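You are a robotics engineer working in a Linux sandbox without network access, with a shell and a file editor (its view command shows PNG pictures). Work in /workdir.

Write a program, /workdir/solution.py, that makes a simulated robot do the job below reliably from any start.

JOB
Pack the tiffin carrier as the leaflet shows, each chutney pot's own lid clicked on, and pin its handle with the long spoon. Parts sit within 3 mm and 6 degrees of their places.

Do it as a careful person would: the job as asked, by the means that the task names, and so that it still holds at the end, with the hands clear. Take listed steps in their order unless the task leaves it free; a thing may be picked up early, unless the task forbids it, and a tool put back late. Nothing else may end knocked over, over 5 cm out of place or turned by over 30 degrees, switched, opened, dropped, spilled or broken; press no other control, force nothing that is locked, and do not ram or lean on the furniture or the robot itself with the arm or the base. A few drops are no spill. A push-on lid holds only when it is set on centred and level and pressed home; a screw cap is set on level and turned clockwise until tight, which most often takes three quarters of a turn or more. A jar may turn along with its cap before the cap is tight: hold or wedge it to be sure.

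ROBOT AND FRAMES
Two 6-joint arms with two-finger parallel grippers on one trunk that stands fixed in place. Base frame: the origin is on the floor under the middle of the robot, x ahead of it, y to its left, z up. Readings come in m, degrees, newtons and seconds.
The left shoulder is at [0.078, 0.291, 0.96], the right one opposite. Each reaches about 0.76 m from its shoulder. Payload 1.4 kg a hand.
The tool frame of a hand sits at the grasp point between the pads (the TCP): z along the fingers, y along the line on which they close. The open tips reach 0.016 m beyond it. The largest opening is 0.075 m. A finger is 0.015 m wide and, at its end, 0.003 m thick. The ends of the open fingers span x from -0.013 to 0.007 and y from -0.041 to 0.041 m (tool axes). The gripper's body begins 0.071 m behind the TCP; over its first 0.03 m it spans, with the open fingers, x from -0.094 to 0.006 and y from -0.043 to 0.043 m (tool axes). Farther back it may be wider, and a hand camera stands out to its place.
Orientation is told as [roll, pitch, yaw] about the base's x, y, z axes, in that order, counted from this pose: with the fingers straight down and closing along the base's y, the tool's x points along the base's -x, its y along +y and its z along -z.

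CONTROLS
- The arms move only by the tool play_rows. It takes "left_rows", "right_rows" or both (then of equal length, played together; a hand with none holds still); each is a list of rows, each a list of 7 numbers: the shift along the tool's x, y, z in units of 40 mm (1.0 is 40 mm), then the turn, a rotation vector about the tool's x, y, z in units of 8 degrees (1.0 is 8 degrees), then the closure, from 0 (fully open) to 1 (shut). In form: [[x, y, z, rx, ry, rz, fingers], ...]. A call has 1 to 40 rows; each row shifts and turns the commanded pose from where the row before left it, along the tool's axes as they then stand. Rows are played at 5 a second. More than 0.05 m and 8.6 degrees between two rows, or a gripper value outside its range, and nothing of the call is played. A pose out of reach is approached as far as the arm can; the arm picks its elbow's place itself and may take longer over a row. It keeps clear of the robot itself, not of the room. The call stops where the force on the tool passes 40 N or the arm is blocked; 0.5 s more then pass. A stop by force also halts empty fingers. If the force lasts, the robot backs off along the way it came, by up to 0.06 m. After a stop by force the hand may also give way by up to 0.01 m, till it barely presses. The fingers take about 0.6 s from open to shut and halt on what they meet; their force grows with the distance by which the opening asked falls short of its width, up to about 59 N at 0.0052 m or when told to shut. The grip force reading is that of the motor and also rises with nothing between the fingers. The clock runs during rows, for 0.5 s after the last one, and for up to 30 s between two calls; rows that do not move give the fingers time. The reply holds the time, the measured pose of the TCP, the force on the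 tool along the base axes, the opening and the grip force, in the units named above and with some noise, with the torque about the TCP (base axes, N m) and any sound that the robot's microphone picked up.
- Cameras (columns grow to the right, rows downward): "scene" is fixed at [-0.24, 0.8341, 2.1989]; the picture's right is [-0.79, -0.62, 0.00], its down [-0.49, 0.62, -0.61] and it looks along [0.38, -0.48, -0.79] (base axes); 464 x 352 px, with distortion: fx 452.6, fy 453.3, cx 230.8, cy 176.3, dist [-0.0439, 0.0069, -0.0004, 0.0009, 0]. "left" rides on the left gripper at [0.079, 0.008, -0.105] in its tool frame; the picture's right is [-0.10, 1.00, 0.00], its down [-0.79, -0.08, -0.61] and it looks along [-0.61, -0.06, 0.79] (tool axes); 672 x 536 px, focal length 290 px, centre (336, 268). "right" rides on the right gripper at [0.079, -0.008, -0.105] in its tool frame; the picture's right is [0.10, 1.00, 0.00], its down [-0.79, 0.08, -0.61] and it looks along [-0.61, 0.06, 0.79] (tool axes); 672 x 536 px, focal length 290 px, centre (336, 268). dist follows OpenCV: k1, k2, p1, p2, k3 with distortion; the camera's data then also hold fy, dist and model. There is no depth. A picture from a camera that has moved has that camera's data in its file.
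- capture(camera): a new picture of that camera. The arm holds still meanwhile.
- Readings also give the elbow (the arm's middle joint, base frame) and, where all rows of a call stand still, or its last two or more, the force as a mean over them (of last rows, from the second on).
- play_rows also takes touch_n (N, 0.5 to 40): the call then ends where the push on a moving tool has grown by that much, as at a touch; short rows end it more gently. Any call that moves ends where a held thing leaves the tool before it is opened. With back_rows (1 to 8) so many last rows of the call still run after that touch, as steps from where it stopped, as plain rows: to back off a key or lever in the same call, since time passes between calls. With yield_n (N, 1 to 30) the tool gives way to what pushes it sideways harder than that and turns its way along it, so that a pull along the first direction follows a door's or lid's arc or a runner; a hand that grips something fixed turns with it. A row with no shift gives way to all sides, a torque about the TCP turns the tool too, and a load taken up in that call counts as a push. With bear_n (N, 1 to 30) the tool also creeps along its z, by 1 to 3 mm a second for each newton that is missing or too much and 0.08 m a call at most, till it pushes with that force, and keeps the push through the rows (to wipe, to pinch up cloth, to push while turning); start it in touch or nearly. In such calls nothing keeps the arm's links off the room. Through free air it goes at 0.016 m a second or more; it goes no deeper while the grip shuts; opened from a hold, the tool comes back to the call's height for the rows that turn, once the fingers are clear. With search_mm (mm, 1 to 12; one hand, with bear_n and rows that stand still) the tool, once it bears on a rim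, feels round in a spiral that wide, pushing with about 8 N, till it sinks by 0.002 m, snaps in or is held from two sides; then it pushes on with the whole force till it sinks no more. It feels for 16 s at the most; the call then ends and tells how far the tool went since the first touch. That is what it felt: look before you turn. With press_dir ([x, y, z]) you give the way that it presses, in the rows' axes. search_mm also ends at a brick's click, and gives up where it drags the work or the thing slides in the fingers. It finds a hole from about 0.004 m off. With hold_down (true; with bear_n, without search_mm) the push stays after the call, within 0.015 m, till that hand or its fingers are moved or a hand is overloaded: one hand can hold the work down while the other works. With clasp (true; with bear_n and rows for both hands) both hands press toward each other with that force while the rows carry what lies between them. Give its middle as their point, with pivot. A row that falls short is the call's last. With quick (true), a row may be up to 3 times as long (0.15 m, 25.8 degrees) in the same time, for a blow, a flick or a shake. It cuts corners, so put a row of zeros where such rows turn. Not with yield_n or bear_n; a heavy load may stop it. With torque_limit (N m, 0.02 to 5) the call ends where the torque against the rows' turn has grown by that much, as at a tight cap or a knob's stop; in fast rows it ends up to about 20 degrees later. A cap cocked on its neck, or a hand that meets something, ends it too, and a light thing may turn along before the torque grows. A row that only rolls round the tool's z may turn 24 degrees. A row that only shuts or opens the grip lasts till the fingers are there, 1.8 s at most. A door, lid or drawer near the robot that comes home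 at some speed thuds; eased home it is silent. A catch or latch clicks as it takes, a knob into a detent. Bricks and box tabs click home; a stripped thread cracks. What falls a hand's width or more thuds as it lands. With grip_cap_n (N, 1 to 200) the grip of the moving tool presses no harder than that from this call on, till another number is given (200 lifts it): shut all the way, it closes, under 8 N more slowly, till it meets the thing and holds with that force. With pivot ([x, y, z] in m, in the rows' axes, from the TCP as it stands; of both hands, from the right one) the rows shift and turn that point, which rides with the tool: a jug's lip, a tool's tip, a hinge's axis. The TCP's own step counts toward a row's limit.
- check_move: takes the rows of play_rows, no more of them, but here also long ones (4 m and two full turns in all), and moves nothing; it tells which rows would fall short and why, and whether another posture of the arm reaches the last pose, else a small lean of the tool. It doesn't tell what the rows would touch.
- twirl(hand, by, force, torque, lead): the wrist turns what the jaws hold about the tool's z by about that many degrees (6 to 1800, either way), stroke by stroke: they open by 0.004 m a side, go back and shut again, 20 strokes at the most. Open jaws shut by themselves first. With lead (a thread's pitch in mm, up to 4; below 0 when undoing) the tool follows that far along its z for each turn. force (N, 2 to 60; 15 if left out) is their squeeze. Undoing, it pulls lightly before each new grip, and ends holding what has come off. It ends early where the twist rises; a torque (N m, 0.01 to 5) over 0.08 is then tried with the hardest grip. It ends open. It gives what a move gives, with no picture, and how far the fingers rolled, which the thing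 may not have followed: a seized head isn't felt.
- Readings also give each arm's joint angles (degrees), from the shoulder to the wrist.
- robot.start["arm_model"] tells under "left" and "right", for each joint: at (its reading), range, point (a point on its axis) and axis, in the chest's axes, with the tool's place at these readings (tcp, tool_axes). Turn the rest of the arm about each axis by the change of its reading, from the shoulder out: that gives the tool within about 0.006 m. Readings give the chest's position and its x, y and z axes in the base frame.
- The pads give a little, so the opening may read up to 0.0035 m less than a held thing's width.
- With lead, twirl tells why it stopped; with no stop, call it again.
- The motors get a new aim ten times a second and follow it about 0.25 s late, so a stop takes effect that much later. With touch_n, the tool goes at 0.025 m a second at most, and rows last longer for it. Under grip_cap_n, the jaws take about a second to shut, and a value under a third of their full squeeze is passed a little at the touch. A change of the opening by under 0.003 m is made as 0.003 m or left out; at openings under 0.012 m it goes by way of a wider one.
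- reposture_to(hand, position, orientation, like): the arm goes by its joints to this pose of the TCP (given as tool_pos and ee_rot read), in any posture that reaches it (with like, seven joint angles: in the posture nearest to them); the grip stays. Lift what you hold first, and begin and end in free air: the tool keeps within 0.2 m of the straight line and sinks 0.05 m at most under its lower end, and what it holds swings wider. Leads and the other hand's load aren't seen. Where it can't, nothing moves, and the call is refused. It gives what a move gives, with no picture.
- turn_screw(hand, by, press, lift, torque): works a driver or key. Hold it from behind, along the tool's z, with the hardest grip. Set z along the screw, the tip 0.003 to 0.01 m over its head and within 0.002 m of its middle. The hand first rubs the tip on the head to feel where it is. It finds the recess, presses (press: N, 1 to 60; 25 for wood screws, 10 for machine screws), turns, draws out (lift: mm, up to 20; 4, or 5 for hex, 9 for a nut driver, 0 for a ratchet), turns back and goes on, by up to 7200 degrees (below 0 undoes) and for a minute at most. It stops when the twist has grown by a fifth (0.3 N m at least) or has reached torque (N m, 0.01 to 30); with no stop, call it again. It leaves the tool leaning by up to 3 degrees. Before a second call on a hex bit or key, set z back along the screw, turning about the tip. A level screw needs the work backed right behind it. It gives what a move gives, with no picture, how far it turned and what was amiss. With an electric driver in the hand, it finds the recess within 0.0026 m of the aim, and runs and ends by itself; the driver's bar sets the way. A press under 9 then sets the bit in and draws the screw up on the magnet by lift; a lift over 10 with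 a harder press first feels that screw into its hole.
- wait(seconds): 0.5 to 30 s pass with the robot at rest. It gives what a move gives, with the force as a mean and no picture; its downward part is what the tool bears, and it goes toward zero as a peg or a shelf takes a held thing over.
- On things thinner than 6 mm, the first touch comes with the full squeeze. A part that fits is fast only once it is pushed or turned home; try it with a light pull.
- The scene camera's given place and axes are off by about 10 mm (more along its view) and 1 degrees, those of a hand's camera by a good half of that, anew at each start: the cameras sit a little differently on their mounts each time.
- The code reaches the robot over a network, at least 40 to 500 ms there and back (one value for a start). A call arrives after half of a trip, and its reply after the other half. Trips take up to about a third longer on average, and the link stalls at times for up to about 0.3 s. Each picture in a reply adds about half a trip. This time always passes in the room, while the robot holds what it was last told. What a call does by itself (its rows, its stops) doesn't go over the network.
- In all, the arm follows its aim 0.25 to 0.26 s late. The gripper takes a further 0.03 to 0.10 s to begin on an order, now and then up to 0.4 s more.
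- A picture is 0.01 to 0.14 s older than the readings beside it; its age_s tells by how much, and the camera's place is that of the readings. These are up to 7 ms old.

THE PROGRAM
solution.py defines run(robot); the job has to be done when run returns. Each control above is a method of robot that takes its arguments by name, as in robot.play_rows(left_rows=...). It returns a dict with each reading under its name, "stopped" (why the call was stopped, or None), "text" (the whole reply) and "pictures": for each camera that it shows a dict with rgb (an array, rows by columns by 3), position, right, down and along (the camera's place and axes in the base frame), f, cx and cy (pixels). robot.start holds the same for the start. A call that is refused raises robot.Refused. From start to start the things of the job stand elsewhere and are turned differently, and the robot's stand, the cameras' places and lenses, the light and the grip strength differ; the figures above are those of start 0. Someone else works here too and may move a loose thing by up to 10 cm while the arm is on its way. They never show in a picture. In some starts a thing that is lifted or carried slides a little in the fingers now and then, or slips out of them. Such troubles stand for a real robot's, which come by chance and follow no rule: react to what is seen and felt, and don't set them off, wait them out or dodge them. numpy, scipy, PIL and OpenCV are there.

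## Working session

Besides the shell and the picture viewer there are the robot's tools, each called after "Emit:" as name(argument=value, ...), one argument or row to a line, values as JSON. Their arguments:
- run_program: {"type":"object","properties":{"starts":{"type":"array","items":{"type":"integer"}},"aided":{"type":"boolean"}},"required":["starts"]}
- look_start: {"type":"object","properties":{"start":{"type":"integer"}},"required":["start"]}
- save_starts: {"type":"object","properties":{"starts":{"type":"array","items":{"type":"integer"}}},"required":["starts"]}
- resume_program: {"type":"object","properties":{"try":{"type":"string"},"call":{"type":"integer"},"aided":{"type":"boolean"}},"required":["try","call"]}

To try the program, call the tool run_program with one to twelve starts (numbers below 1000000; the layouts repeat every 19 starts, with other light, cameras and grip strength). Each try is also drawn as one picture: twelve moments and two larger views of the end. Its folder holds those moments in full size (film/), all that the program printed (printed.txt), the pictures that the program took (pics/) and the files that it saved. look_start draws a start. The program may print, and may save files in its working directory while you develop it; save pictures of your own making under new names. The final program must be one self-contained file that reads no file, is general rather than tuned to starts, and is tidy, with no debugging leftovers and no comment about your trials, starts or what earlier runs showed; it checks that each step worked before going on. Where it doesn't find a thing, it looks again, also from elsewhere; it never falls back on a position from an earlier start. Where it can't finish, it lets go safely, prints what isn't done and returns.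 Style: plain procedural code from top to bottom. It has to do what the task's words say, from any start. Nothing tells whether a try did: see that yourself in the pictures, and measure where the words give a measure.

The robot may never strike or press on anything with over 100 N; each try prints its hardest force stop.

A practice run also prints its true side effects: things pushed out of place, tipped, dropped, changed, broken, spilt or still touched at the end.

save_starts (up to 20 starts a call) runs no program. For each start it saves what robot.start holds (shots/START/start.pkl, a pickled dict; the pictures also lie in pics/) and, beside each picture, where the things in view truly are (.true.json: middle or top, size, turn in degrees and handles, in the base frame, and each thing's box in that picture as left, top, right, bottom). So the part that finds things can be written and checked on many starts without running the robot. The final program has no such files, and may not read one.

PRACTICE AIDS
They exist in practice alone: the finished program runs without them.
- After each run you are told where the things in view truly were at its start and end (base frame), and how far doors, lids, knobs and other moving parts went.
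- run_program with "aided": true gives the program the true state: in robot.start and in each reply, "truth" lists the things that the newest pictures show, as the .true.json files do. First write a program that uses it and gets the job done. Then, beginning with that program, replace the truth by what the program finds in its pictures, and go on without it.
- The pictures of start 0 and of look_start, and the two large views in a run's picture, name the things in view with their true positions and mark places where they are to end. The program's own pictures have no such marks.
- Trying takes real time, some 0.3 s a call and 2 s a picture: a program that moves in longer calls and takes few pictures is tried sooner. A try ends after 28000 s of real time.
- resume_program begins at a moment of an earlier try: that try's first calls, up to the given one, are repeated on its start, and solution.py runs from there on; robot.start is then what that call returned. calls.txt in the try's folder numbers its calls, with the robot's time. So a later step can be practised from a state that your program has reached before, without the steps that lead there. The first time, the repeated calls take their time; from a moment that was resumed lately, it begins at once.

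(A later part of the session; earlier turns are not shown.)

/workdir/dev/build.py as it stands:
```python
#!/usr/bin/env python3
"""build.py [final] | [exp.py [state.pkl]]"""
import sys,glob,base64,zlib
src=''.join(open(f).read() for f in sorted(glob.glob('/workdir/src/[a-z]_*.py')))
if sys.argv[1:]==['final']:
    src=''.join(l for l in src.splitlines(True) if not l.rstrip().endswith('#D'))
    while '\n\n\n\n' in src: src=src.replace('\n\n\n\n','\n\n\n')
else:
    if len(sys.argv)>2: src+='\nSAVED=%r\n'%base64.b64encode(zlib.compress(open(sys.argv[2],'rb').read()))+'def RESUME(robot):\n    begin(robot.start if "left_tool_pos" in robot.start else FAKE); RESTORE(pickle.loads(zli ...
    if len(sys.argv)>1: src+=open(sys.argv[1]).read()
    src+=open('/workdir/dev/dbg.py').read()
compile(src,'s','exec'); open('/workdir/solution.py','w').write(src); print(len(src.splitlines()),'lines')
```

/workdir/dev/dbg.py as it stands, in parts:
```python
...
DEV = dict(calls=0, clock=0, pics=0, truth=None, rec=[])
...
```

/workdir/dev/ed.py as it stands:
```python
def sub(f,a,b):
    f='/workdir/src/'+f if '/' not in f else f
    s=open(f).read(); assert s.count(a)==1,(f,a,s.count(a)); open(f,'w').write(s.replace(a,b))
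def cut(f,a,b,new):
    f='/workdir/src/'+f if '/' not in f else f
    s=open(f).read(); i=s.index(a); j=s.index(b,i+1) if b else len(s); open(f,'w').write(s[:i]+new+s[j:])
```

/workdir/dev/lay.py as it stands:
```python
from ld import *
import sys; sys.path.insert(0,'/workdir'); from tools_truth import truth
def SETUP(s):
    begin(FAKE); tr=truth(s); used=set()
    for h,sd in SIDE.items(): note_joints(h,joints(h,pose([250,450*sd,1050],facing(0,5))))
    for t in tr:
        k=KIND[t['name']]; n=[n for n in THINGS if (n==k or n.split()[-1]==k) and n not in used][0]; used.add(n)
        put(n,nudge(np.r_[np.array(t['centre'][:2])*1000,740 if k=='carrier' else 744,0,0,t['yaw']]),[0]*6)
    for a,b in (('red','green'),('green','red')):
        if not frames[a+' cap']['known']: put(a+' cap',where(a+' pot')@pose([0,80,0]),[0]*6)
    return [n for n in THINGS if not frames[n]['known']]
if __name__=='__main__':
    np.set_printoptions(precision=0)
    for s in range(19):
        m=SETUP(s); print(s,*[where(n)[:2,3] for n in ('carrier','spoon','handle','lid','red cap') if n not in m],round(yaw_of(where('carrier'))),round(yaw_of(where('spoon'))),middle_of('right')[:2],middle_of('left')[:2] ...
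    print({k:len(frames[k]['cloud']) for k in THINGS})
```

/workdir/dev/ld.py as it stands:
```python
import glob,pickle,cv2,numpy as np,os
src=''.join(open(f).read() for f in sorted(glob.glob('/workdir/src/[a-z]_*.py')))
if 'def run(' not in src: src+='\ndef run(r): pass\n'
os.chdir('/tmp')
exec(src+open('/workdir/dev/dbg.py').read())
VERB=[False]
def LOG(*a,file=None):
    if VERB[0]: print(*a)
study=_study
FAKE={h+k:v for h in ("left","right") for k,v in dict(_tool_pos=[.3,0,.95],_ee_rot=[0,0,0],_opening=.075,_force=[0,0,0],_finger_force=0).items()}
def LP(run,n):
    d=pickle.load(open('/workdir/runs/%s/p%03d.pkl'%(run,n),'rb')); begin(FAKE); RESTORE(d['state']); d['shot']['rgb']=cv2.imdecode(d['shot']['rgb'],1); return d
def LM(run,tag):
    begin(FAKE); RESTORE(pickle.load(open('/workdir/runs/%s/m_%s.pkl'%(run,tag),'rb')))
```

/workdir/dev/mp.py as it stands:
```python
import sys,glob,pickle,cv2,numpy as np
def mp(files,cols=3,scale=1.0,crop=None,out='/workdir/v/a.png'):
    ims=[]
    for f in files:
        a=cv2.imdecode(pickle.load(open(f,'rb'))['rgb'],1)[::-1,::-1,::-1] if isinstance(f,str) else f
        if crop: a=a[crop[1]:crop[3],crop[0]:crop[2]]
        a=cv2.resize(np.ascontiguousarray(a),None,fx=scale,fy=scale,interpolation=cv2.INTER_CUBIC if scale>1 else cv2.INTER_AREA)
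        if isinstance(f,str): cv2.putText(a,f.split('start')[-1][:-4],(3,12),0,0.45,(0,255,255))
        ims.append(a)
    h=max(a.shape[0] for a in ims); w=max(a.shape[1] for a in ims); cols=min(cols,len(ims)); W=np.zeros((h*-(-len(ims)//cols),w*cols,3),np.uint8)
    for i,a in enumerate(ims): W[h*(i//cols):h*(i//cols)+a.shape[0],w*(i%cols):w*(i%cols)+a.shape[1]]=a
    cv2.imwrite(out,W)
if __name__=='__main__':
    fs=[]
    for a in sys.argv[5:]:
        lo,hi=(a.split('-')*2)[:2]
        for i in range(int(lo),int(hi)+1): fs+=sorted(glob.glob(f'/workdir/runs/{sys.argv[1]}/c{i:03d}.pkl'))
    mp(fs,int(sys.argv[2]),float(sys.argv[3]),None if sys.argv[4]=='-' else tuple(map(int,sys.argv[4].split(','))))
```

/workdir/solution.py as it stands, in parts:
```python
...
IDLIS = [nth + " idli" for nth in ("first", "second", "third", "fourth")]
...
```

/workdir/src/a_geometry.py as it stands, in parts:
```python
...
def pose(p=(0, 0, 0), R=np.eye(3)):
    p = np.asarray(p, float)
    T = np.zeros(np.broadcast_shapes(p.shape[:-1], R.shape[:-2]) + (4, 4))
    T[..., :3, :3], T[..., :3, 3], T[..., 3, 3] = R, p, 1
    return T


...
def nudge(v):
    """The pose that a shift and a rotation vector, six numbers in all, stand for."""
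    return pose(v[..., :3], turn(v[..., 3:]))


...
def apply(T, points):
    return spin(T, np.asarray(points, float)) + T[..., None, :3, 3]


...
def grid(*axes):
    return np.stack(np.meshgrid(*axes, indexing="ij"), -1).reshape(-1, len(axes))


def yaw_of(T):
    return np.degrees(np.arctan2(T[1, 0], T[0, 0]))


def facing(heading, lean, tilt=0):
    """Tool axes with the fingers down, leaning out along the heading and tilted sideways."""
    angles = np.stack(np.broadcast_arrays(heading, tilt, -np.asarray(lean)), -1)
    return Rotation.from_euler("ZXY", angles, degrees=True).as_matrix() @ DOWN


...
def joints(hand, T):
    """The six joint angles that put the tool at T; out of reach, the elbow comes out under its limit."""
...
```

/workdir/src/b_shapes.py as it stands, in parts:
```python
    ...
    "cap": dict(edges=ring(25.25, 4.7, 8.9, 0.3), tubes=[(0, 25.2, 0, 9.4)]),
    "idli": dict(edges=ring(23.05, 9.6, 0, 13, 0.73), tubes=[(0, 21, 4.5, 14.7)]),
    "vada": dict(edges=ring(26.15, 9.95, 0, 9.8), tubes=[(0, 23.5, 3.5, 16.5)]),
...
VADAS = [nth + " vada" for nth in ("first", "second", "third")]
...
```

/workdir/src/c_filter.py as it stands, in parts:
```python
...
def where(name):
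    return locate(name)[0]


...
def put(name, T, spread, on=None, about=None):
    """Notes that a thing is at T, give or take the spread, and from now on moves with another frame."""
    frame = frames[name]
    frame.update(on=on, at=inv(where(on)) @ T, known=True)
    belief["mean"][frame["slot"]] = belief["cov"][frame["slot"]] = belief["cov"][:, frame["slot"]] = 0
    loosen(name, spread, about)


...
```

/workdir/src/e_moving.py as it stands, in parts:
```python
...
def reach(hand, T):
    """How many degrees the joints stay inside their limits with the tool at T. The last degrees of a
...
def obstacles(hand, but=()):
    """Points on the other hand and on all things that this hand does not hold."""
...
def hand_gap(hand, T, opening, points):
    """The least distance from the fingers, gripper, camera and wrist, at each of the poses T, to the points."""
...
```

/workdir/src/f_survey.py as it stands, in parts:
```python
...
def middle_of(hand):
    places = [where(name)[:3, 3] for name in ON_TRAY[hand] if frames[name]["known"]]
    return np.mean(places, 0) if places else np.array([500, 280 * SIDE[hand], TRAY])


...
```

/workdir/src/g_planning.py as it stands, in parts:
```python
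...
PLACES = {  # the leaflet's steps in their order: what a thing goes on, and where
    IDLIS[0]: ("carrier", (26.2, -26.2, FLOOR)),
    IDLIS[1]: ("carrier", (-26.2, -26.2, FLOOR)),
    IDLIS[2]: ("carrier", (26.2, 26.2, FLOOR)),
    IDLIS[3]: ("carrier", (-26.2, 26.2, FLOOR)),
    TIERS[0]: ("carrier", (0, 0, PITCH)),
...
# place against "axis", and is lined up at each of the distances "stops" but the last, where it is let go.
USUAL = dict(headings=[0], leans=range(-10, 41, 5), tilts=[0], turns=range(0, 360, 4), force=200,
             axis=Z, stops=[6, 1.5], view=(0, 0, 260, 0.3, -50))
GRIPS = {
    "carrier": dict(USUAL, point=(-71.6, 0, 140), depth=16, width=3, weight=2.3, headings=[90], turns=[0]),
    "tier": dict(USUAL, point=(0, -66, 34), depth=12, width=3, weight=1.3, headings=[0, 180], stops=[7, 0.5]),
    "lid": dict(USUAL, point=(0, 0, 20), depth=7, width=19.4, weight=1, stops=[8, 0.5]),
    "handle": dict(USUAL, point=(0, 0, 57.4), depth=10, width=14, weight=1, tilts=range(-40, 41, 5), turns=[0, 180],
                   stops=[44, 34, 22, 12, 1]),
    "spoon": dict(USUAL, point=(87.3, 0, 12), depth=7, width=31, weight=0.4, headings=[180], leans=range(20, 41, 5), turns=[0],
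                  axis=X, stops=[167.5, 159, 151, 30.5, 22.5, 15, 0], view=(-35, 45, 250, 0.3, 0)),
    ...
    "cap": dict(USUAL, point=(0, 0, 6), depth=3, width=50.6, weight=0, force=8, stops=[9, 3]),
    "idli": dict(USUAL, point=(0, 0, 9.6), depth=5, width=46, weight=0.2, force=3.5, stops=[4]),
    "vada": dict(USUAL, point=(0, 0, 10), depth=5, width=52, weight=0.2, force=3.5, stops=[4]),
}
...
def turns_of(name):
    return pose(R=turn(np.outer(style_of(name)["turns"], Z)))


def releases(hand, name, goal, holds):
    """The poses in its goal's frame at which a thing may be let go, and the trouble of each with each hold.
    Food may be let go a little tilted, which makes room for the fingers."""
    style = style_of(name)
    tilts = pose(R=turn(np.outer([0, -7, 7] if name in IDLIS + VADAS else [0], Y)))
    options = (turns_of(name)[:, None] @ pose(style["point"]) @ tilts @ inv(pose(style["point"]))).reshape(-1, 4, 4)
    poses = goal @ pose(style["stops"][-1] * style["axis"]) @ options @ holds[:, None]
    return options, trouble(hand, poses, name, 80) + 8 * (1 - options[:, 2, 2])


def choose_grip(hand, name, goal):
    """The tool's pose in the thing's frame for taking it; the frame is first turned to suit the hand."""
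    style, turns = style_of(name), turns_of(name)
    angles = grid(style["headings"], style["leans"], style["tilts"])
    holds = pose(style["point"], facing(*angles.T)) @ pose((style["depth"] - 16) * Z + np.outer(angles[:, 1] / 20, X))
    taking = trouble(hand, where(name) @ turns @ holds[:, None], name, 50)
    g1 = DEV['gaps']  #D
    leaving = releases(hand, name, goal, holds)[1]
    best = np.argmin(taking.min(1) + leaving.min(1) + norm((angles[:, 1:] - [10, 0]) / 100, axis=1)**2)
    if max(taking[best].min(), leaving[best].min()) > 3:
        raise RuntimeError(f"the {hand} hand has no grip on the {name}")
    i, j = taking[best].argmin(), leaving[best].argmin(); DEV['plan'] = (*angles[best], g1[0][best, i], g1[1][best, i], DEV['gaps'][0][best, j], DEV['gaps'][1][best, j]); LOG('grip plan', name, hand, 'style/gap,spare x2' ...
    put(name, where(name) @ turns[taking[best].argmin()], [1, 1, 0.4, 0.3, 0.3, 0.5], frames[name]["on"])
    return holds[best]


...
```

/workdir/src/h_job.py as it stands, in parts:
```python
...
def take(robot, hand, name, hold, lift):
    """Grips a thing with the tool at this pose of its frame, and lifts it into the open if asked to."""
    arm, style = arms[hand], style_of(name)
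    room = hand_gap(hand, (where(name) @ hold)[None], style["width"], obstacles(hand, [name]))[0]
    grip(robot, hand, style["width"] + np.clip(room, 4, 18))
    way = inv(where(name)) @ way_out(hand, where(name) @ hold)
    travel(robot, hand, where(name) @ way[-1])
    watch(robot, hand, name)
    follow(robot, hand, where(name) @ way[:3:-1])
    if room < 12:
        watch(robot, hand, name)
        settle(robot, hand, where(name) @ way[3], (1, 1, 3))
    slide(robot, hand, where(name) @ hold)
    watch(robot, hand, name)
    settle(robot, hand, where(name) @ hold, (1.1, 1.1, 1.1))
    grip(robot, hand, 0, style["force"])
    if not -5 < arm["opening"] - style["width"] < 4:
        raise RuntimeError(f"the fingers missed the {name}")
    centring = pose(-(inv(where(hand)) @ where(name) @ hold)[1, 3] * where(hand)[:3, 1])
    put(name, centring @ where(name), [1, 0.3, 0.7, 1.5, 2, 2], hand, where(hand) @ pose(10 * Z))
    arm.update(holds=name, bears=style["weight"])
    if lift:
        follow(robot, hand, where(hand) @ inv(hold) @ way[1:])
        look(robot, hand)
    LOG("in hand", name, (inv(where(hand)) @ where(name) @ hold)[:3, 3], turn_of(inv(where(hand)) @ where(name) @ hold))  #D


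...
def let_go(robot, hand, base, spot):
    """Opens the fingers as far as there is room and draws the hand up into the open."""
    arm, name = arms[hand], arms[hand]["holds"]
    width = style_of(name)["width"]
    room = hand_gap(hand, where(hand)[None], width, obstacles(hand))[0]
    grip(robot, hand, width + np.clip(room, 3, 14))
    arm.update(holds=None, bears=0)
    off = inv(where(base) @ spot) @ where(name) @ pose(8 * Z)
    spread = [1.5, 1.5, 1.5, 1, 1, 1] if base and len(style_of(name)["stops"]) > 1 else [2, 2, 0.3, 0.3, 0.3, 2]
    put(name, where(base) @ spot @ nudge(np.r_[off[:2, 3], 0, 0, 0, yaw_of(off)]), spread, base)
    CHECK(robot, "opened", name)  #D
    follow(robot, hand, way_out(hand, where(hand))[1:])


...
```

```bash
cd /workdir/dev; cat > t10.py <<'E'
from lay import *
import lay,ld
src0=open('/workdir/src/g_planning.py').read()
for tl in ('[0]','[0, -7, 7]'):
  exec(src0.replace('[0, -7, 7]',tl),ld.__dict__)
  for hgt in (4,8,12):
    ld.GRIPS['idli']['stops']=[hgt]
    for s in (0,15,18):
        SETUP(s); gap=(middle_of('right')+middle_of('left'))[1]/2+15; C=nudge(np.r_[middle_of('right')[0]-88,np.clip(0,gap-25,gap+25),740,0,0,-80]); put('carrier',C,[0]*6); out=[]
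        for n in IDLIS:
            G=C@pose(PLACES[n][1])
            try: hold=ld.choose_grip('right',n,G); p=DEV['plan']; o,t=ld.releases('right',n,G,hold[None]); out.append('l%d y%d g%.1f r%.0f'%(p[1],yaw_of(o[t.argmin()]),p[5],p[6]))
            except RuntimeError: out.append('none')
            put(n,G,[0]*6)
        print(tl,hgt,s,' | '.join(out))
SETUP(15); 
for lean in (0,10,20,30):
    T=where('spoon')@pose((87.3,0,12),facing(180,lean)); print(lean,joints('right',T))
    T=where('spoon')@pose((87.3,0,12),facing(0,lean-20)); print('  rev',lean-20,joints('right',T))
E
python3 t10.py
```

```text
[0] 4 0 l-5 y124 g1.6 r12 | l-5 y52 g1.2 r18 | l-5 y-127 g1.2 r9 | l35 y176 g-1.5 r37
[0] 4 15 l-10 y124 g4.1 r22 | l-5 y52 g1.2 r33 | l5 y-148 g0.7 r23 | l35 y176 g-1.5 r57
[0] 4 18 l5 y148 g0.7 r8 | l0 y19 g0.9 r9 | l-5 y-123 g1.2 r8 | l35 y176 g-1.5 r17
[0] 8 0 l5 y152 g1.9 r30 | l5 y28 g1.9 r24 | l5 y-152 g1.9 r19 | l35 y176 g-0.9 r36
[0] 8 15 l-10 y124 g4.1 r21 | l5 y28 g1.9 r27 | l5 y-152 g1.9 r27 | l35 y176 g-0.9 r56
[0] 8 18 l5 y152 g1.9 r8 | l5 y28 g1.9 r4 | l-5 y-123 g1.9 r8 | l35 y176 g-0.9 r17
[0] 12 0 l5 y152 g3.2 r29 | l-10 y56 g4.1 r12 | l5 y-152 g3.2 r18 | l35 y176 g-0.8 r36
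[0] 12 15 l-10 y124 g4.1 r21 | l-10 y56 g4.1 r28 | l5 y-152 g3.2 r27 | l35 y176 g-0.8 r55
[0] 12 18 l5 y152 g3.2 r7 | l0 y15 g2.1 r7 | l-5 y-123 g1.5 r7 | l35 y176 g-0.8 r16
[0, -7, 7] 4 0 l0 y124 g3.5 r9 | l0 y31 g1.4 r25 | l0 y-124 g2.1 r6 | l40 y140 g-1.0 r60
[0, -7, 7] 4 15 l-10 y124 g4.1 r22 | l-5 y52 g1.2 r33 | l0 y-124 g3.5 r3 | l30 y180 g-1.2 r52
[0, -7, 7] 4 18 l0 y148 g1.4 r11 | l0 y19 g0.9 r9 | l-5 y-123 g1.2 r8 | l40 y140 g-0.4 r60
[0, -7, 7] 8 0 l0 y124 g3.0 r8 | l0 y55 g2.6 r14 | l5 y-152 g1.9 r19 | l40 y140 g-0.2 r60
[0, -7, 7] 8 15 l-10 y124 g7.3 r12 | l0 y55 g2.6 r30 | l5 y-152 g1.9 r27 | l40 y136 g-0.4 r36
[0, -7, 7] 8 18 l5 y152 g1.9 r8 | l5 y28 g1.9 r4 | l-5 y-123 g1.9 r8 | l40 y140 g0.5 r59
[0, -7, 7] 12 0 l5 y152 g3.2 r29 | l-10 y56 g4.1 r12 | l5 y-152 g3.2 r18 | l30 y180 g-0.3 r34
[0, -7, 7] 12 15 l-10 y124 g7.3 r11 | l-10 y56 g4.1 r28 | l5 y-152 g3.2 r27 | l30 y180 g-0.3 r52
[0, -7, 7] 12 18 l5 y152 g3.2 r7 | l0 y15 g2.1 r7 | l-5 y-123 g1.5 r7 | l30 y180 g-0.3 r16
0 [ -20.41   26.34  129.98   23.68   90.   -109.41]
  rev -20 [-42.07  44.19 105.14  44.12  75.06  47.16]
10 [ -25.71   27.9   125.46   30.85   80.92 -115.05]
  rev -10 [-38.83  37.7  112.64  35.84  82.12  51.75]
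20 [ -30.67   31.34  119.71   39.17   72.71 -121.22]
  rev 0 [-34.96  32.27 119.31  28.42  90.    56.04]
30 [ -35.11   36.46  112.8    48.68   65.55 -128.03]
  rev 10 [-30.5   28.12 125.1   21.81  98.69  60.13]
```

```bash
cd /workdir/dev; cat > t10.py <<'E'
from lay import *
SETUP(0); C=nudge(np.r_[410,0,740,0,0,-80]); put('carrier',C,[0]*6)
for n in IDLIS[:3]: put(n,C@pose(PLACES[n][1]),[0]*6)
n=IDLIS[3]; G=C@pose(PLACES[n][1]); pts=obstacles('right',[n]); pts=pts[norm(pts-G[:3,3],axis=1)<200]
o=grid(range(0,360,4),range(-10,56,5),range(-20,21,5))
for hgt,depth,xo in ((4,5,None),(8,5,None),(8,5,4),(8,4,4),(12,4,4),(12,4,0),(16,4,4)):
    T=G@pose((0,0,9.6+hgt),facing(*o.T))@pose((depth-16)*Z+np.outer(o[:,1]/20 if xo is None else xo+0*o[:,1],X))
    r=np.minimum(reach('right',T),reach('right',pose(60*Z)@T)); g=np.full(len(T),-50.); g[r>5]=hand_gap('right',T[r>5],50,pts)
    print(hgt,depth,xo,' | '.join('%s %.1f'%(o[m][g[m].argmax()],g[m].max()) for t in (0,5,10,15,20) for m in [abs(o[:,2])==t]))
    i=np.flatnonzero(o[:,2]==0)[g[o[:,2]==0].argmax()]; gs=np.array([hand_gap('right',T[i:i+1],50,p[None])[0] for p in pts]); print('    lim',apply(inv(C),pts[np.argsort(gs)[:4]]).round().tolist(),np.sort(gs)[:4])
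E
python3 t10.py
```

```text
4 5 None [136  50   0] -0.1 | [124  25   5] 0.6 | [132  30  10] 1.2 | [52 20 15] 0.5 | [56 25 20] 0.0
    lim [[-35.0, -6.0, 18.0], [6.0, 35.0, 18.0], [-32.0, -5.0, 18.0], [5.0, 32.0, 18.0]] [-0.15  0.52  0.93  1.52]
8 5 None [136  50   0] 1.7 | [116  25   5] 1.4 | [132  30  10] 3.1 | [124  25  15] 1.3 | [56 25 20] 1.3
    lim [[70.0, -6.0, 89.0], [-35.0, -6.0, 18.0], [8.0, 39.0, 18.0], [-39.0, -8.0, 18.0]] [1.67 2.92 2.98 3.23]
8 5 4 [136  50   0] 1.4 | [96 35  5] 1.0 | [136  30  10] 1.9 | [84 50 15] 1.2 | [56 15 20] 1.6
    lim [[-35.0, -6.0, 18.0], [70.0, -6.0, 89.0], [6.0, 35.0, 18.0], [-32.0, -5.0, 18.0]] [1.42 1.67 2.08 2.5 ]
8 4 4 [132  50   0] 0.7 | [96 35  5] 1.2 | [128  20  10] 1.7 | [84 50 15] 1.4 | [60 20 20] 2.3
    lim [[6.0, 35.0, 18.0], [5.0, 32.0, 18.0], [-70.0, 0.0, 127.0], [-39.0, -8.0, 18.0]] [0.74 1.9  1.92 2.22]
12 4 4 [132  55   0] 2.3 | [128  45   5] 2.1 | [132  25  10] 3.1 | [84 50 15] 2.8 | [80 50 20] 2.4
    lim [[70.0, -13.0, 89.0], [70.0, -13.0, 81.0], [6.0, 35.0, 18.0], [72.0, -13.0, 90.0]] [2.26 2.26 3.15 3.41]
12 4 0 [128  55   0] 4.1 | [120  45   5] 3.4 | [132  35  10] 5.0 | [124  25  15] 3.3 | [80 55 20] 2.4
    lim [[-70.0, -6.0, 142.0], [-70.0, 0.0, 142.0], [-70.0, 0.0, 134.0], [-70.0, -6.0, 134.0]] [4.15 5.12 5.21 5.22]
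16 4 4 [128  55   0] 4.4 | [124  50   5] 3.5 | [132  25  10] 4.7 | [88 40 15] 4.1 | [84 55 20] 4.0
    lim [[-70.0, -6.0, 142.0], [6.0, 35.0, 18.0], [-70.0, 0.0, 142.0], [8.0, 39.0, 18.0]] [4.4  5.19 5.84 5.88]
```

```bash
cd /workdir/dev; python3 - <<'E'
from ed import *
f='g_planning.py'
sub(f,'np.outer([0, -7, 7] if name in IDLIS + VADAS else [0], Y)','np.outer([0, -5, 5, -10, 10] if name in IDLIS + VADAS else [0], X)')
sub(f,'turns_of(name)[:, None] @ pose(style["point"]) @ tilts @ inv(pose(style["point"]))','turns_of(name)[:, None] @ tilts')
sub(f,'width=46, weight=0.2, force=3.5, stops=[4]','width=46, weight=0.2, force=3.5, stops=[7]')
sub(f,'width=52, weight=0.2, force=3.5, stops=[4]','width=52, weight=0.2, force=3.5, stops=[5]')
sub(f,' leans=range(20, 41, 5),','')
sub(f,' leans=range(-10, 41, 5),','')
sub(f,'style["leans"]','range(-10, 41, 5)')
sub(f,'poses, name, 80) + 8','poses, name, 30 if name in ("handle", "spoon") else 80) + 8')
sub('h_job.py',' @ where(name) @ pose(8 * Z)',' @ where(name)')
sub('b_shapes.py','tubes=[(0, 21, 4.5, 14.7)]','tubes=[(0, 20.5, 4.5, 14.7)]')
E
python3 t4.py | cut -c1-170 | tail -8; python3 build.py
```

```text
grip plan spoon right style/gap,spare x2 [180.   15.    0.   50.    9.4   8.7  16.9]
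way 15 [ 0. -3. 70.] -2.0 [ 3  3  3  4  4  4  6  9  9  9  9 11 12 14 19]
   reach 3.0 observer cam [-166.   43.  149.] [ 54.  11.  93.  33. 103.  14.]
5.7001283168792725
15 gap [9.0, 6.2, 3.4, 4.9, 1.8, 9.0, 9.0, 9.0, 5.4, 5.3, 9.0, 5.5, 5.9, 5.6, 9.0, 9.0, 4.4] spare [11 21 27 38 45 24 18 15 15 13 23 17 19 51 22 15 11]
16 gap [9.0, 6.2, 3.4, 4.9, 1.8, 9.0, 9.0, 7.8, 5.4, 4.5, 9.0, 4.8, 5.9, 5.6, 9.0, 9.0, 8.7] spare [17  8 19 32 54 24 19 19 17 11 20 14 11 42 21 12  8]
18 gap [9.0, 2.9, 1.3, 3.4, 1.8, 9.0, 9.0, 9.0, 5.4, 4.5, 9.0, 0.9, 5.9, 5.9, 9.0, 9.0, 9.0] spare [14  9 11 15 25 23 37 13 13 11 18  8  5 19 22 18 16]
12 gap [9.0, 4.9, 3.4, 3.8, 1.8, 9.0, 9.0, 9.0, 5.4, 4.5, 9.0, 3.4, 5.9, 5.6, 9.0, 9.0, 9.0] spare [16 14  6 37 37 30 34 12 20  9 12  7 13 21 19 12 18]
1138 lines
```

Emit:
run_program(
  starts=[0,15,18],
  aided=true,
)

```text
start 0: the program ran to its end; ended at 226 s after 119 calls; force stops 1, the hardest at 55 N; side effects: tc idli2 is still touched; picture: runs/014_start0/film.png
truly, at the start (base frame, m): tiffin carrier middle [0.554, 0.008, 0.826], turned -104.0 degrees; idli middle [0.449, -0.188, 0.753], turned -88.0 degrees; idli middle [0.452, -0.264, 0.753], turned -88.0 degrees; idli middle [0.455, -0.34, 0.753], turned -88.0 degrees; idli middle [0.458, -0.416, 0.753], turned -88.0 degrees; steel tier middle [0.426, 0.367, 0.767], turned -88.0 degrees; steel tier middle [0.592, 0.372, 0.767], turned -88.0 degrees; mint chutney pot middle [0.553, 0.253, 0.757], turned -88.0 degrees; tomato chutney pot middle [0.555, 0.177, 0.757], turned -88.0 degrees; vada middle [0.535, -0.204, 0.754], turned -88.0 degrees; vada middle [0.539, -0.299, 0.754], turned -88.0 degrees; vada middle [0.543, -0.394, 0.754], turned -88.0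 degrees; tiffin lid middle [0.43, 0.211, 0.757], turned -88.0 degrees; carrying handle middle [0.631, -0.295, 0.777], turned -88.0 degrees; long tiffin spoon middle [0.387, -0.304, 0.754], turned -88.0 degrees; green pot lid middle [0.633, 0.255, 0.749], turned -88.0 degrees
truly, at the end (base frame, m): tiffin carrier middle [0.418, 0.043, 0.826], turned -176.0 degrees; idli middle [0.449, -0.188, 0.753], turned -88.0 degrees; idli middle [0.452, -0.264, 0.753], turned -88.0 degrees; idli middle [0.389, 0.026, 0.777], turned -39.0 degrees; idli middle [0.376, -0.044, 0.75], turned -51.0 degrees; steel tier middle [0.426, 0.37, 0.767], turned -88.0 degrees; steel tier middle [0.592, 0.375, 0.767], turned -88.0 degrees; mint chutney pot middle [0.553, 0.256, 0.757], turned -88.0 degrees; vada middle [0.535, -0.204, 0.754], turned -88.0 degrees; vada middle [0.539, -0.299, 0.754], turned -88.0 degrees; tiffin lid middle [0.43, 0.214, 0.757], turned -88.0 degrees; carrying handle middle [0.631, -0.295, 0.777], turned -88.0 degrees; long tiffin spoon middle [0.387, -0.304, 0.754], turned -88.0 degrees; green pot lid middle [0.633, 0.258, 0.749], turned -88.0 degrees; red pot lid middle [0.635, 0.182, 0.749], turned -88.0 degrees; brown tray middle [0.512, 0.295, 0.747], turned -88.0 degrees
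n run
    do_step(robot, name, base, pose(offset))
    ~~~~~~~^^^^^^^^^^^^^^^^^^^^^^^^^^^^^^^^^
  File "solution.py", line 1054, in do_step
    place(robot, hand, base, spot)
    ~~~~~^^^^^^^^^^^^^^^^^^^^^^^^^
  File "solution.py", line 985, in place
    follow(robot, hand, tool(way[:1:-1]))
    ~~~~~~^^^^^^^^^^^^^^^^^^^^^^^^^^^^^^^
  File "solution.py", line 644, in follow
    return drive(robot, hand, angles_for(hand, way), free, push)
  File "solution.py", line 619, in drive
    raise RuntimeError(reply["stopped"])
RuntimeError: stopped in row 15 (right hand): the force on the tool passed its limit at 55 N (the readings are from after the stop); the commanded pose is now the measured one

real 241 cpu 28 pics 59

start 15: the program ran to its end; ended at 125 s after 70 calls; force stops 0; side effects: none; picture: runs/014_start15/film.png
truly, at the start (base frame, m): tiffin carrier middle [0.518, -0.098, 0.826], turned -85.0 degrees; idli middle [0.401, -0.246, 0.753], turned -91.0 degrees; idli middle [0.401, -0.322, 0.753], turned -91.0 degrees; idli middle [0.4, -0.398, 0.753], turned -91.0 degrees; idli middle [0.399, -0.474, 0.753], turned -91.0 degrees; steel tier middle [0.385, 0.253, 0.767], turned -93.0 degrees; steel tier middle [0.551, 0.245, 0.767], turned -93.0 degrees; mint chutney pot middle [0.503, 0.129, 0.757], turned -93.0 degrees; tomato chutney pot middle [0.5, 0.053, 0.757], turned -93.0 degrees; vada middle [0.487, -0.266, 0.754], turned -91.0 degrees; vada middle [0.486, -0.361, 0.754], turned -91.0 degrees; vada middle [0.485, -0.456, 0.754], turned -91.0 degrees; tiffin lid middle [0.378, 0.097, 0.757], turned -93.0 degrees; carrying handle middle [0.578, -0.361, 0.777], turned -91.0 degrees; long tiffin spoon middle [0.333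, -0.358, 0.754], turned -91.0 degrees; green pot lid middle [0.583, 0.126, 0.749], turned -93.0 degrees
truly, at the end (base frame, m): tiffin carrier middle [0.346, -0.074, 0.826], turned -79.0 degrees; idli middle [0.371, -0.242, 0.753], turned -90.0 degrees; idli middle [0.401, -0.322, 0.753], turned -91.0 degrees; idli middle [0.4, -0.398, 0.753], turned -91.0 degrees; idli middle [0.399, -0.474, 0.753], turned -91.0 degrees; steel tier middle [0.385, 0.253, 0.767], turned -93.0 degrees; mint chutney pot middle [0.503, 0.129, 0.757], turned -93.0 degrees; tomato chutney pot middle [0.5, 0.053, 0.757], turned -93.0 degrees; vada middle [0.487, -0.266, 0.754], turned -91.0 degrees; vada middle [0.486, -0.361, 0.754], turned -91.0 degrees; vada middle [0.485, -0.456, 0.754], turned -91.0 degrees; tiffin lid middle [0.378, 0.097, 0.757], turned -93.0 degrees; carrying handle middle [0.578, -0.361, 0.777], turned -91.0 degrees; long tiffin spoon middle [0.333, -0.358, 0.754], turned -91.0 degrees; green pot lid middle [0.583, 0.126, 0.749], turned -93.0 degrees; red pot lid middle [0.58, 0.05, 0.749], turned -93.0 degrees
lution.py", line 1136, in run
    try: _run(REC(robot))
         ~~~~^^^^^^^^^^^^
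  File "solution.py", line 1070, in run
    do_step(robot, name, base, pose(offset))
    ~~~~~~~^^^^^^^^^^^^^^^^^^^^^^^^^^^^^^^^^
  File "solution.py", line 1053, in do_step
    take(robot, hand, name, choose_grip(hand, name, goal), norm((where(name) - goal)[:3, 3]) > 12)
    ~~~~^^^^^^^^^^^^^^^^^^^^^^^^^^^^^^^^^^^^^^^^^^^^^^^^^^^^^^^^^^^^^^^^^^^^^^^^^^^^^^^^^^^^^^^^^^
  File "solution.py", line 934, in take
    watch(robot, hand, name)
    ~~~~~^^^^^^^^^^^^^^^^^^^
  File "solution.py", line 918, in watch
    raise RuntimeError(f"the {name} is not where it was")
RuntimeError: the first idli is not where it was

real 125 cpu 20 pics 45

start 18: the program ran to its end; ended at 340 s after 157 calls; force stops 0; side effects: none; picture: runs/014_start18/film.png
truly, at the start (base frame, m): tiffin carrier middle [0.524, 0.098, 0.826], turned -115.0 degrees; idli middle [0.452, -0.066, 0.753], turned -90.0 degrees; idli middle [0.452, -0.142, 0.753], turned -90.0 degrees; idli middle [0.452, -0.218, 0.753], turned -90.0 degrees; idli middle [0.452, -0.294, 0.753], turned -90.0 degrees; steel tier middle [0.438, 0.467, 0.767], turned -89.0 degrees; steel tier middle [0.604, 0.468, 0.767], turned -89.0 degrees; mint chutney pot middle [0.563, 0.35, 0.757], turned -89.0 degrees; tomato chutney pot middle [0.564, 0.274, 0.757], turned -89.0 degrees; vada middle [0.538, -0.085, 0.754], turned -90.0 degrees; vada middle [0.538, -0.18, 0.754], turned -90.0 degrees; vada middle [0.538, -0.275, 0.754], turned -90.0 degrees; tiffin lid middle [0.439, 0.311, 0.757], turned -89.0 degrees; carrying handle middle [0.63, -0.18, 0.777], turned -90.0 degrees; long tiffin spoon middle [0.385, -0.179, 0.754], turned -90.0 degrees; green pot lid middle [0.643, 0.35, 0.749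], turned -89.0 degrees
truly, at the end (base frame, m): tiffin carrier middle [0.404, 0.079, 0.826], turned -80.0 degrees; idli middle [0.43, 0.06, 0.753], turned -110.0 degrees; idli middle [0.425, -0.206, 0.753], turned -89.0 degrees; idli middle [0.386, 0.048, 0.753], turned -57.0 degrees; idli middle [0.374, 0.101, 0.753], turned 59.0 degrees; steel tier middle [0.438, 0.467, 0.767], turned -89.0 degrees; steel tier middle [0.604, 0.468, 0.767], turned -89.0 degrees; mint chutney pot middle [0.563, 0.35, 0.757], turned -89.0 degrees; tomato chutney pot middle [0.564, 0.274, 0.757], turned -89.0 degrees; vada middle [0.538, -0.085, 0.754], turned -90.0 degrees; vada middle [0.538, -0.18, 0.754], turned -90.0 degrees; vada middle [0.538, -0.275, 0.754], turned -90.0 degrees; tiffin lid middle [0.439, 0.311, 0.757], turned -89.0 degrees; carrying handle middle [0.63, -0.18, 0.777], turned -90.0 degrees; long tiffin spoon middle [0.385, -0.179, 0.754], turned -90.0 degrees; green pot lid middle [0.643, 0.35, 0.749], turned -89.0 degrees
ution.py", line 1136, in run
    try: _run(REC(robot))
         ~~~~^^^^^^^^^^^^
  File "solution.py", line 1070, in run
    do_step(robot, name, base, pose(offset))
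    ~~~~~~~^^^^^^^^^^^^^^^^^^^^^^^^^^^^^^^^^
  File "solution.py", line 1053, in do_step
    take(robot, hand, name, choose_grip(hand, name, goal), norm((where(name) - goal)[:3, 3]) > 12)
    ~~~~^^^^^^^^^^^^^^^^^^^^^^^^^^^^^^^^^^^^^^^^^^^^^^^^^^^^^^^^^^^^^^^^^^^^^^^^^^^^^^^^^^^^^^^^^^
  File "solution.py", line 934, in take
    watch(robot, hand, name)
    ~~~~~^^^^^^^^^^^^^^^^^^^
  File "solution.py", line 918, in watch
    raise RuntimeError(f"the {name} is not where it was")
RuntimeError: the fourth idli is not where it was

real 350 cpu 35 pics 75
```

```bash
cd /workdir; sed -n '/===== carrier/,$p' runs/014_start0/log.txt | cut -c1-190 | grep -v "^ \|Trace" | head -70; grep CHECK runs/014_start18/log.txt | grep -v top | cut -c1-220 | tail -9
```

```text
64 ===== carrier clock 113.3 cpu 19
64 travel left [330. 350. 950.] attempts 7 spare 2.9 ends [37.28 50.  ] len 413
65 grip plan first idli right style/gap,spare x2 [ 0.   0.   0.  24.9 21.9  5.6 12.9]
66 grip right 64.0 200 -> 64.0 0.1
66 way 8 [ 0.  0. 35.] -0.0 [-5  0  5 10 11 15 20 25]
66 travel right [ 442.59 -412.72  799.69] attempts 0 spare 8.9 ends [50.  24.9] len 200
68 pic 45 right rig:0.75:0.4:1 seid:0.84:1.8:4 spo:0.85:1.0:2 thva:0.77:0.9:2 thid:0.81:0.9:1 fiva:0.63:0.7:2 seva:0.72:1.4:2 han:0.61:0.8:1 fiid:0.86:0.4:4
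71 pic 46 right rig:0.73:0.3:1 seid:0.79:1.0:3 spo:0.87:0.6:2 thva:0.7:0.6:2 thid:0.65:1.0:1 seva:0.67:0.7:2 han:0.64:0.7:1 fiid:0.83:0.4:1
71 settle right 0 [-0.57 -0.06  0.52] [ 0.01 -0.02 -0.  ]
72 grip right 0.0 3.5 -> 43.7 3.7
74 pic 47 right seid:0.82:1.1:3 spo:0.85:0.8:2 thva:0.72:0.5:2 thid:0.81:0.4:1 fiva:0.66:0.5:2 seva:0.76:0.5:1 han:0.68:0.4:1 fiid:0.73:0.7:4
74 in hand first idli [-1.26 -0.02 -2.11] [-0.2  -1.41  0.06]
74 release 112.0 0.3232571269051232
74 way 15 [ 0.   4.5 70. ] -5.0 [-8 -3  2  6  5  5  6  7  8  8  9 10 11 12 14]
74 travel right [367.17 -23.09 838.57] attempts 149 spare -2.5 ends [24.13 14.16] len 637
76 travel left [314.46 114.91 914.07] attempts 0 spare 21.2 ends [50.   38.28] len 396
78 pic 48 right foid:0.76:2.6:3 thid:0.7:1.8:1 seva:0.74:0.8:2 lid:0.25:5.4:5 fiva:0.51:0.6:1 han:0.72:1.3:1 car:0.03:1.3:3 fiid:0.53:1.0:3
79 pic 49 left lef:0.73:0.7:1 lid:0.77:0.6:6 car:0.08:1.3:3
79 CHECK top fiid NOTRUTH mine(26.8 -26.2 86.7) | C [0.427, 0.064] -159.0 0
81 pic 50 right foid:0.64:1.8:3 seva:0.54:0.7:2 lid:0.24:4.9:6 car:0.06:0.8:4 fiid:0.61:0.7:3
82 pic 51 left lef:0.7:0.7:1 lid:0.74:0.5:5 car:0.05:1.5:3
94 settle right 11 [-6.36 -6.74 10.55 -6.36 -6.74 10.55] [-1.39  1.19  0.16]
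95 CHECK lined up fiid NOTRUTH mine(32.0 -33.8 21.2) | C [0.425, 0.064] -161.0 0
96 grip right 49.0 200 -> 48.3 0.1
97 CHECK opened fiid NOTRUTH mine(33.8 -33.7 3.6) | C [0.425, 0.064] -161.0 0
97 way 16 [ 0.  9. 75.] -6.0 [-1  0  1  2  4  4  6  7  8  9 10 10 11 12 13 14]
99 pic 52 right rig:0.83:0.6:1 foid:0.79:0.8:3 thid:0.69:1.1:1 spo:0.69:1.2:1 seva:0.73:1.1:2 lid:0.19:4.8:5 fiva:0.56:0.7:1 han:0.68:0.5:1 car:0.05:0.8:4 fiid:0.73:1.6:5
100 pic 53 left lef:0.74:0.6:0 lid:0.75:0.8:5 car:0.08:1.0:3 fiid:0.64:2.0:2
100 travel left [330. 350. 950.] attempts 0 spare 20.0 ends [42.85 50.  ] len 395
102 grip right 75.0 200 -> 74.5 0.1
102 travel right [333.13   7.36 915.1 ] attempts 12 spare 0.8 ends [-1.84 40.4 ] len 223
104 pic 54 right rig:0.77:0.3:0 lid:0.51:3.3:5 seva:0.76:0.9:2 repo:0.59:1.8:2 car:0.06:0.6:3 fiid:0.71:1.6:2
104 CHECK inspected fiid NOTRUTH mine(35.4 -36.4 3.4) | C [0.401, 0.049] 170.0 0
104 ===== first idli clock 187.8 cpu 24
104 grip plan second idli right style/gap,spare x2 [  0.  -10.    0.   24.9  21.8   6.2  14.1]
105 grip right 64.0 200 -> 63.3 0.1
105 way 8 [ 0.  0. 35.] -0.0 [-7 -2  3  8 10 13 18 22]
105 travel right [ 440.72 -339.21  799.41] attempts 18 spare 4.2 ends [34.69 22.45] len 770
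107 pic 55 right rig:0.74:0.3:0 spo:0.73:1.6:4 thid:0.8:2.4:3 fiva:0.69:1.2:2 seva:0.5:1.5:2 thva:0.62:0.7:2 han:0.63:1.4:1 seid:0.84:0.4:3
110 pic 56 right rig:0.7:0.2:0 spo:0.57:0.5:4 thid:0.81:1.0:3 fiva:0.66:0.8:3 han:0.58:1.6:1 seid:0.85:0.5:1
111 settle right 1 [0.45 0.17 0.18] [ 0.05  0.14 -0.13]
112 grip right 0.0 3.5 -> 43.4 3.7
114 pic 57 right spo:0.75:0.7:3 thid:0.78:2.7:2 fiva:0.72:0.6:2 seva:0.53:1.1:2 han:0.67:0.9:1 seid:0.78:0.8:4
114 in hand second idli [ 0.27 -0.06  2.03] [-0.27 -0.25 -0.03]
114 release 59.99999999999999 0.16309803993092872
114 way 17 [ 7.5 -6.  80. ] 6.0 [-6 -1  4  5  5  5  6  6  7  9 10 10 11 11 12 14 15]
114 travel right [370.73  12.92 852.31] attempts 144 spare 0.2 ends [21.02 14.5 ] len 588
115 travel left [361.8  153.6  907.11] attempts 0 spare 26.9 ends [50.   42.91] len 336
117 pic 58 right lid:0.51:6.5:6 foid:0.8:2.4:2 repo:0.79:2.1:2 seva:0.71:0.7:1 thid:0.71:0.1:1 grpo:0.86:0.6:2 reca:0.69:0.3:2 fiva:0.69:0.8:1 car:0.07:2.2:3 seid:0.66:1.4:3 fiid:0.53:2.0:1
118 pic 59 left lef:0.72:0.6:0 lid:0.73:1.7:7 grpo:0.7:0.2:2 grca:0.69:1.0:2 fiti:0.73:0.7:4 car:0.12:1.1:3 seid:0.44:2.3:2 fiid:0.23:0.2:1
118 CHECK top seid NOTRUTH mine(-19.3 -8.2 107.6) | C [0.41, 0.048] 171.0 5
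119 !! stopped in row 15 (right hand): the force on the tool passed its limit at 55 N (the readings are from after the stop); the commanded pose is now the measured one {} clock: 225.8 | lef
RuntimeError: stopped in row 15 (right hand): the force on the tool passed its limit at 55 N (the readings are from after the stop); the commanded pose is now the measured one

119 ===== end clock 225.8 cpu 28
83 CHECK lined up fiid true(24.9 -24.9 10.4 t10) mine(24.5 -26.7 10.8 t10.2) | C [0.404, 0.079] -80.0 0
85 CHECK opened fiid true(27.2 -23.3 4.4 t0) mine(25.9 -25.8 3.6 t0.0) | C [0.404, 0.079] -80.0 0
92 CHECK inspected fiid true(27.3 -23.3 4.4 t0) mine(27.3 -23.7 3.8 t0.0) | C [0.404, 0.079] -80.0 0
116 CHECK lined up seid true(-25.2 -26.9 9.4 t10) mine(-25.6 -27.0 11.8 t10.0) | C [0.404, 0.079] -80.0 0
118 CHECK opened seid true(-27.0 -25.6 3.4 t0) mine(-26.2 -26.4 3.6 t0.0) | C [0.404, 0.079] -80.0 0
125 CHECK inspected fiid true(27.3 -23.3 3.4 t0) mine(27.3 -23.4 3.7 t0.0) seid true(-27.0 -25.6 3.4 t0) mine(-26.4 -26.2 3.8 t0.1) | C [0.404, 0.079] -80.0 0
145 CHECK lined up thid true(22.6 23.3 12.4 t6) mine(24.9 27.0 10.9 t4.8) | C [0.404, 0.079] -80.0 0
147 CHECK opened thid true(23.4 22.2 3.4 t0) mine(25.9 26.3 3.6 t0.0) | C [0.404, 0.079] -80.0 0
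154 CHECK inspected fiid true(27.3 -23.2 3.4 t0) mine(27.3 -23.4 3.8 t0.1) seid true(-27.0 -25.6 3.4 t0) mine(-26.4 -26.5 3.9 t0.0) thid true(23.3 22.2 3.4 t0) mine(24.1 22.6 3.6 t0.0) | C [0.404, 0.079] -80.0 0
```

```bash
cd /workdir; grep -E "^(6[3-9]|7[0-9]) " runs/014_start0/moves.txt | cut -c1-250; grep CHECK runs/014_start0/log.txt | head -5; ls runs/014_start0/film; cd dev; python3 - <<'E'
from mp import *
mp([cv2.imread('/workdir/runs/014_start0/o%03d.jpg'%n) for n in (44,47,48,49)],2,0.8)
E
```

```text
63 drive left 15 miss [-0.06  0.77  0.56 -0.95 -0.16 -0.47] way [-0.8  1.   1.  -1.  -1.  -1. ] sag [-0.02  0.13 -0.22  0.16  0.1   0.03] ld [-0. -0.  0. -0.] err [-0.6 -0.4  8.5] F [-0.5 -0.3  4.7] op 74.9 
65 drive left 20 miss [-0.09 -0.19 -0.18  0.42 -0.08  0.19] way [-1.  -0.8  1.  -1.   1.  -1. ] sag [-0.04  0.45 -0.02 -0.28  0.06 -0.11] ld [-0. -0.  0.  0.] err [ 0.8  0.1 -1.8] F [-1.4  0.1  0.3] op 74.9 
67 drive right 11 miss [ 0.11 -0.05  0.34 -0.21  0.05 -0.08] way [-1.  1. -1. -1.  1. -1.] sag [ 0.02 -0.15  0.07 -0.06 -0.03  0.  ] ld [-0. -0.  0.  0.] err [ 0.9 -0.9  1.1] F [-1.3  1.1 -0.8] op 64.0 
69 drive right 4 miss [ 0.01  0.32 -0.51  0.37  0.05  0.12] way [ 0.4  1.   1.  -1.   1.  -0.6] sag [ 0.05 -0.16  0.15 -0.12 -0.02 -0.02] ld [-0. -0.  0.  0.] err [-0.3 -0.9  0.5] F [-0.2 -0.3  0.9] op 64.0 
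70 drive right 6 miss [ 0.06  0.22 -0.28  0.14 -0.02  0.05] way [ 0.7  1.   1.  -1.  -0.   0.6] sag [ 0.05 -0.08 -0.01 -0.02 -0.    0.01] ld [-0. -0.  0.  0.] err [-0.2 -0.5  0.7] F [-0.2  0.2  0.8] op 64.0 
73 drive right 7 miss [ 0.03  0.15 -0.28  0.16  0.03 -0.06] way [-0. -1. -1.  1.  0. -0.] sag [ 0.07 -0.03 -0.08  0.01 -0.01  0.02] ld [-0.06 -0.03  0.05  0.01] err [-0.1  0.3  0.1] F [-0.1 -0.5 -0.4] op 43.7 
76 drive right 41 miss [-0.08  0.92 -0.25 -0.3  -0.7   0.2 ] way [ 1. -1.  1.  1.  1.  1.] sag [ 0.08  0.01 -0.15  0.05 -0.    0.01] ld [-0.06 -0.03  0.07  0.02] err [ 0.9 -1.4  6.5] F [3.5 1.9 0.5] op 42.7 
77 drive left 20 miss [ 0.07 -0.1   0.23 -0.29 -0.13  0.15] way [ 1. -1.  1. -1. -1.  1.] sag [-0.06  0.4  -0.07 -0.17  0.04 -0.06] ld [-0. -0. -0. -0.] err [ 0.6  0.5 -0.1] F [1.2 0.5 0.1] op 74.9 
50 CHECK top | C [0.403, -0.004] -80.0 1
55 CHECK lined up | C [0.403, -0.004] -80.0 0
58 CHECK opened | C [0.404, -0.003] -80.0 0
64 CHECK inspected | C [0.498, 0.013] -81.0 0
79 CHECK top fiid NOTRUTH mine(26.8 -26.2 86.7) | C [0.427, 0.064] -159.0 0
00_0s.png
01_23s.png
02_36s.png
03_57s.png
04_70s.png
05_87s.png
06_99s.png
07_120s.png
08_142s.png
09_168s.png
10_188s.png
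11_226s.png
```

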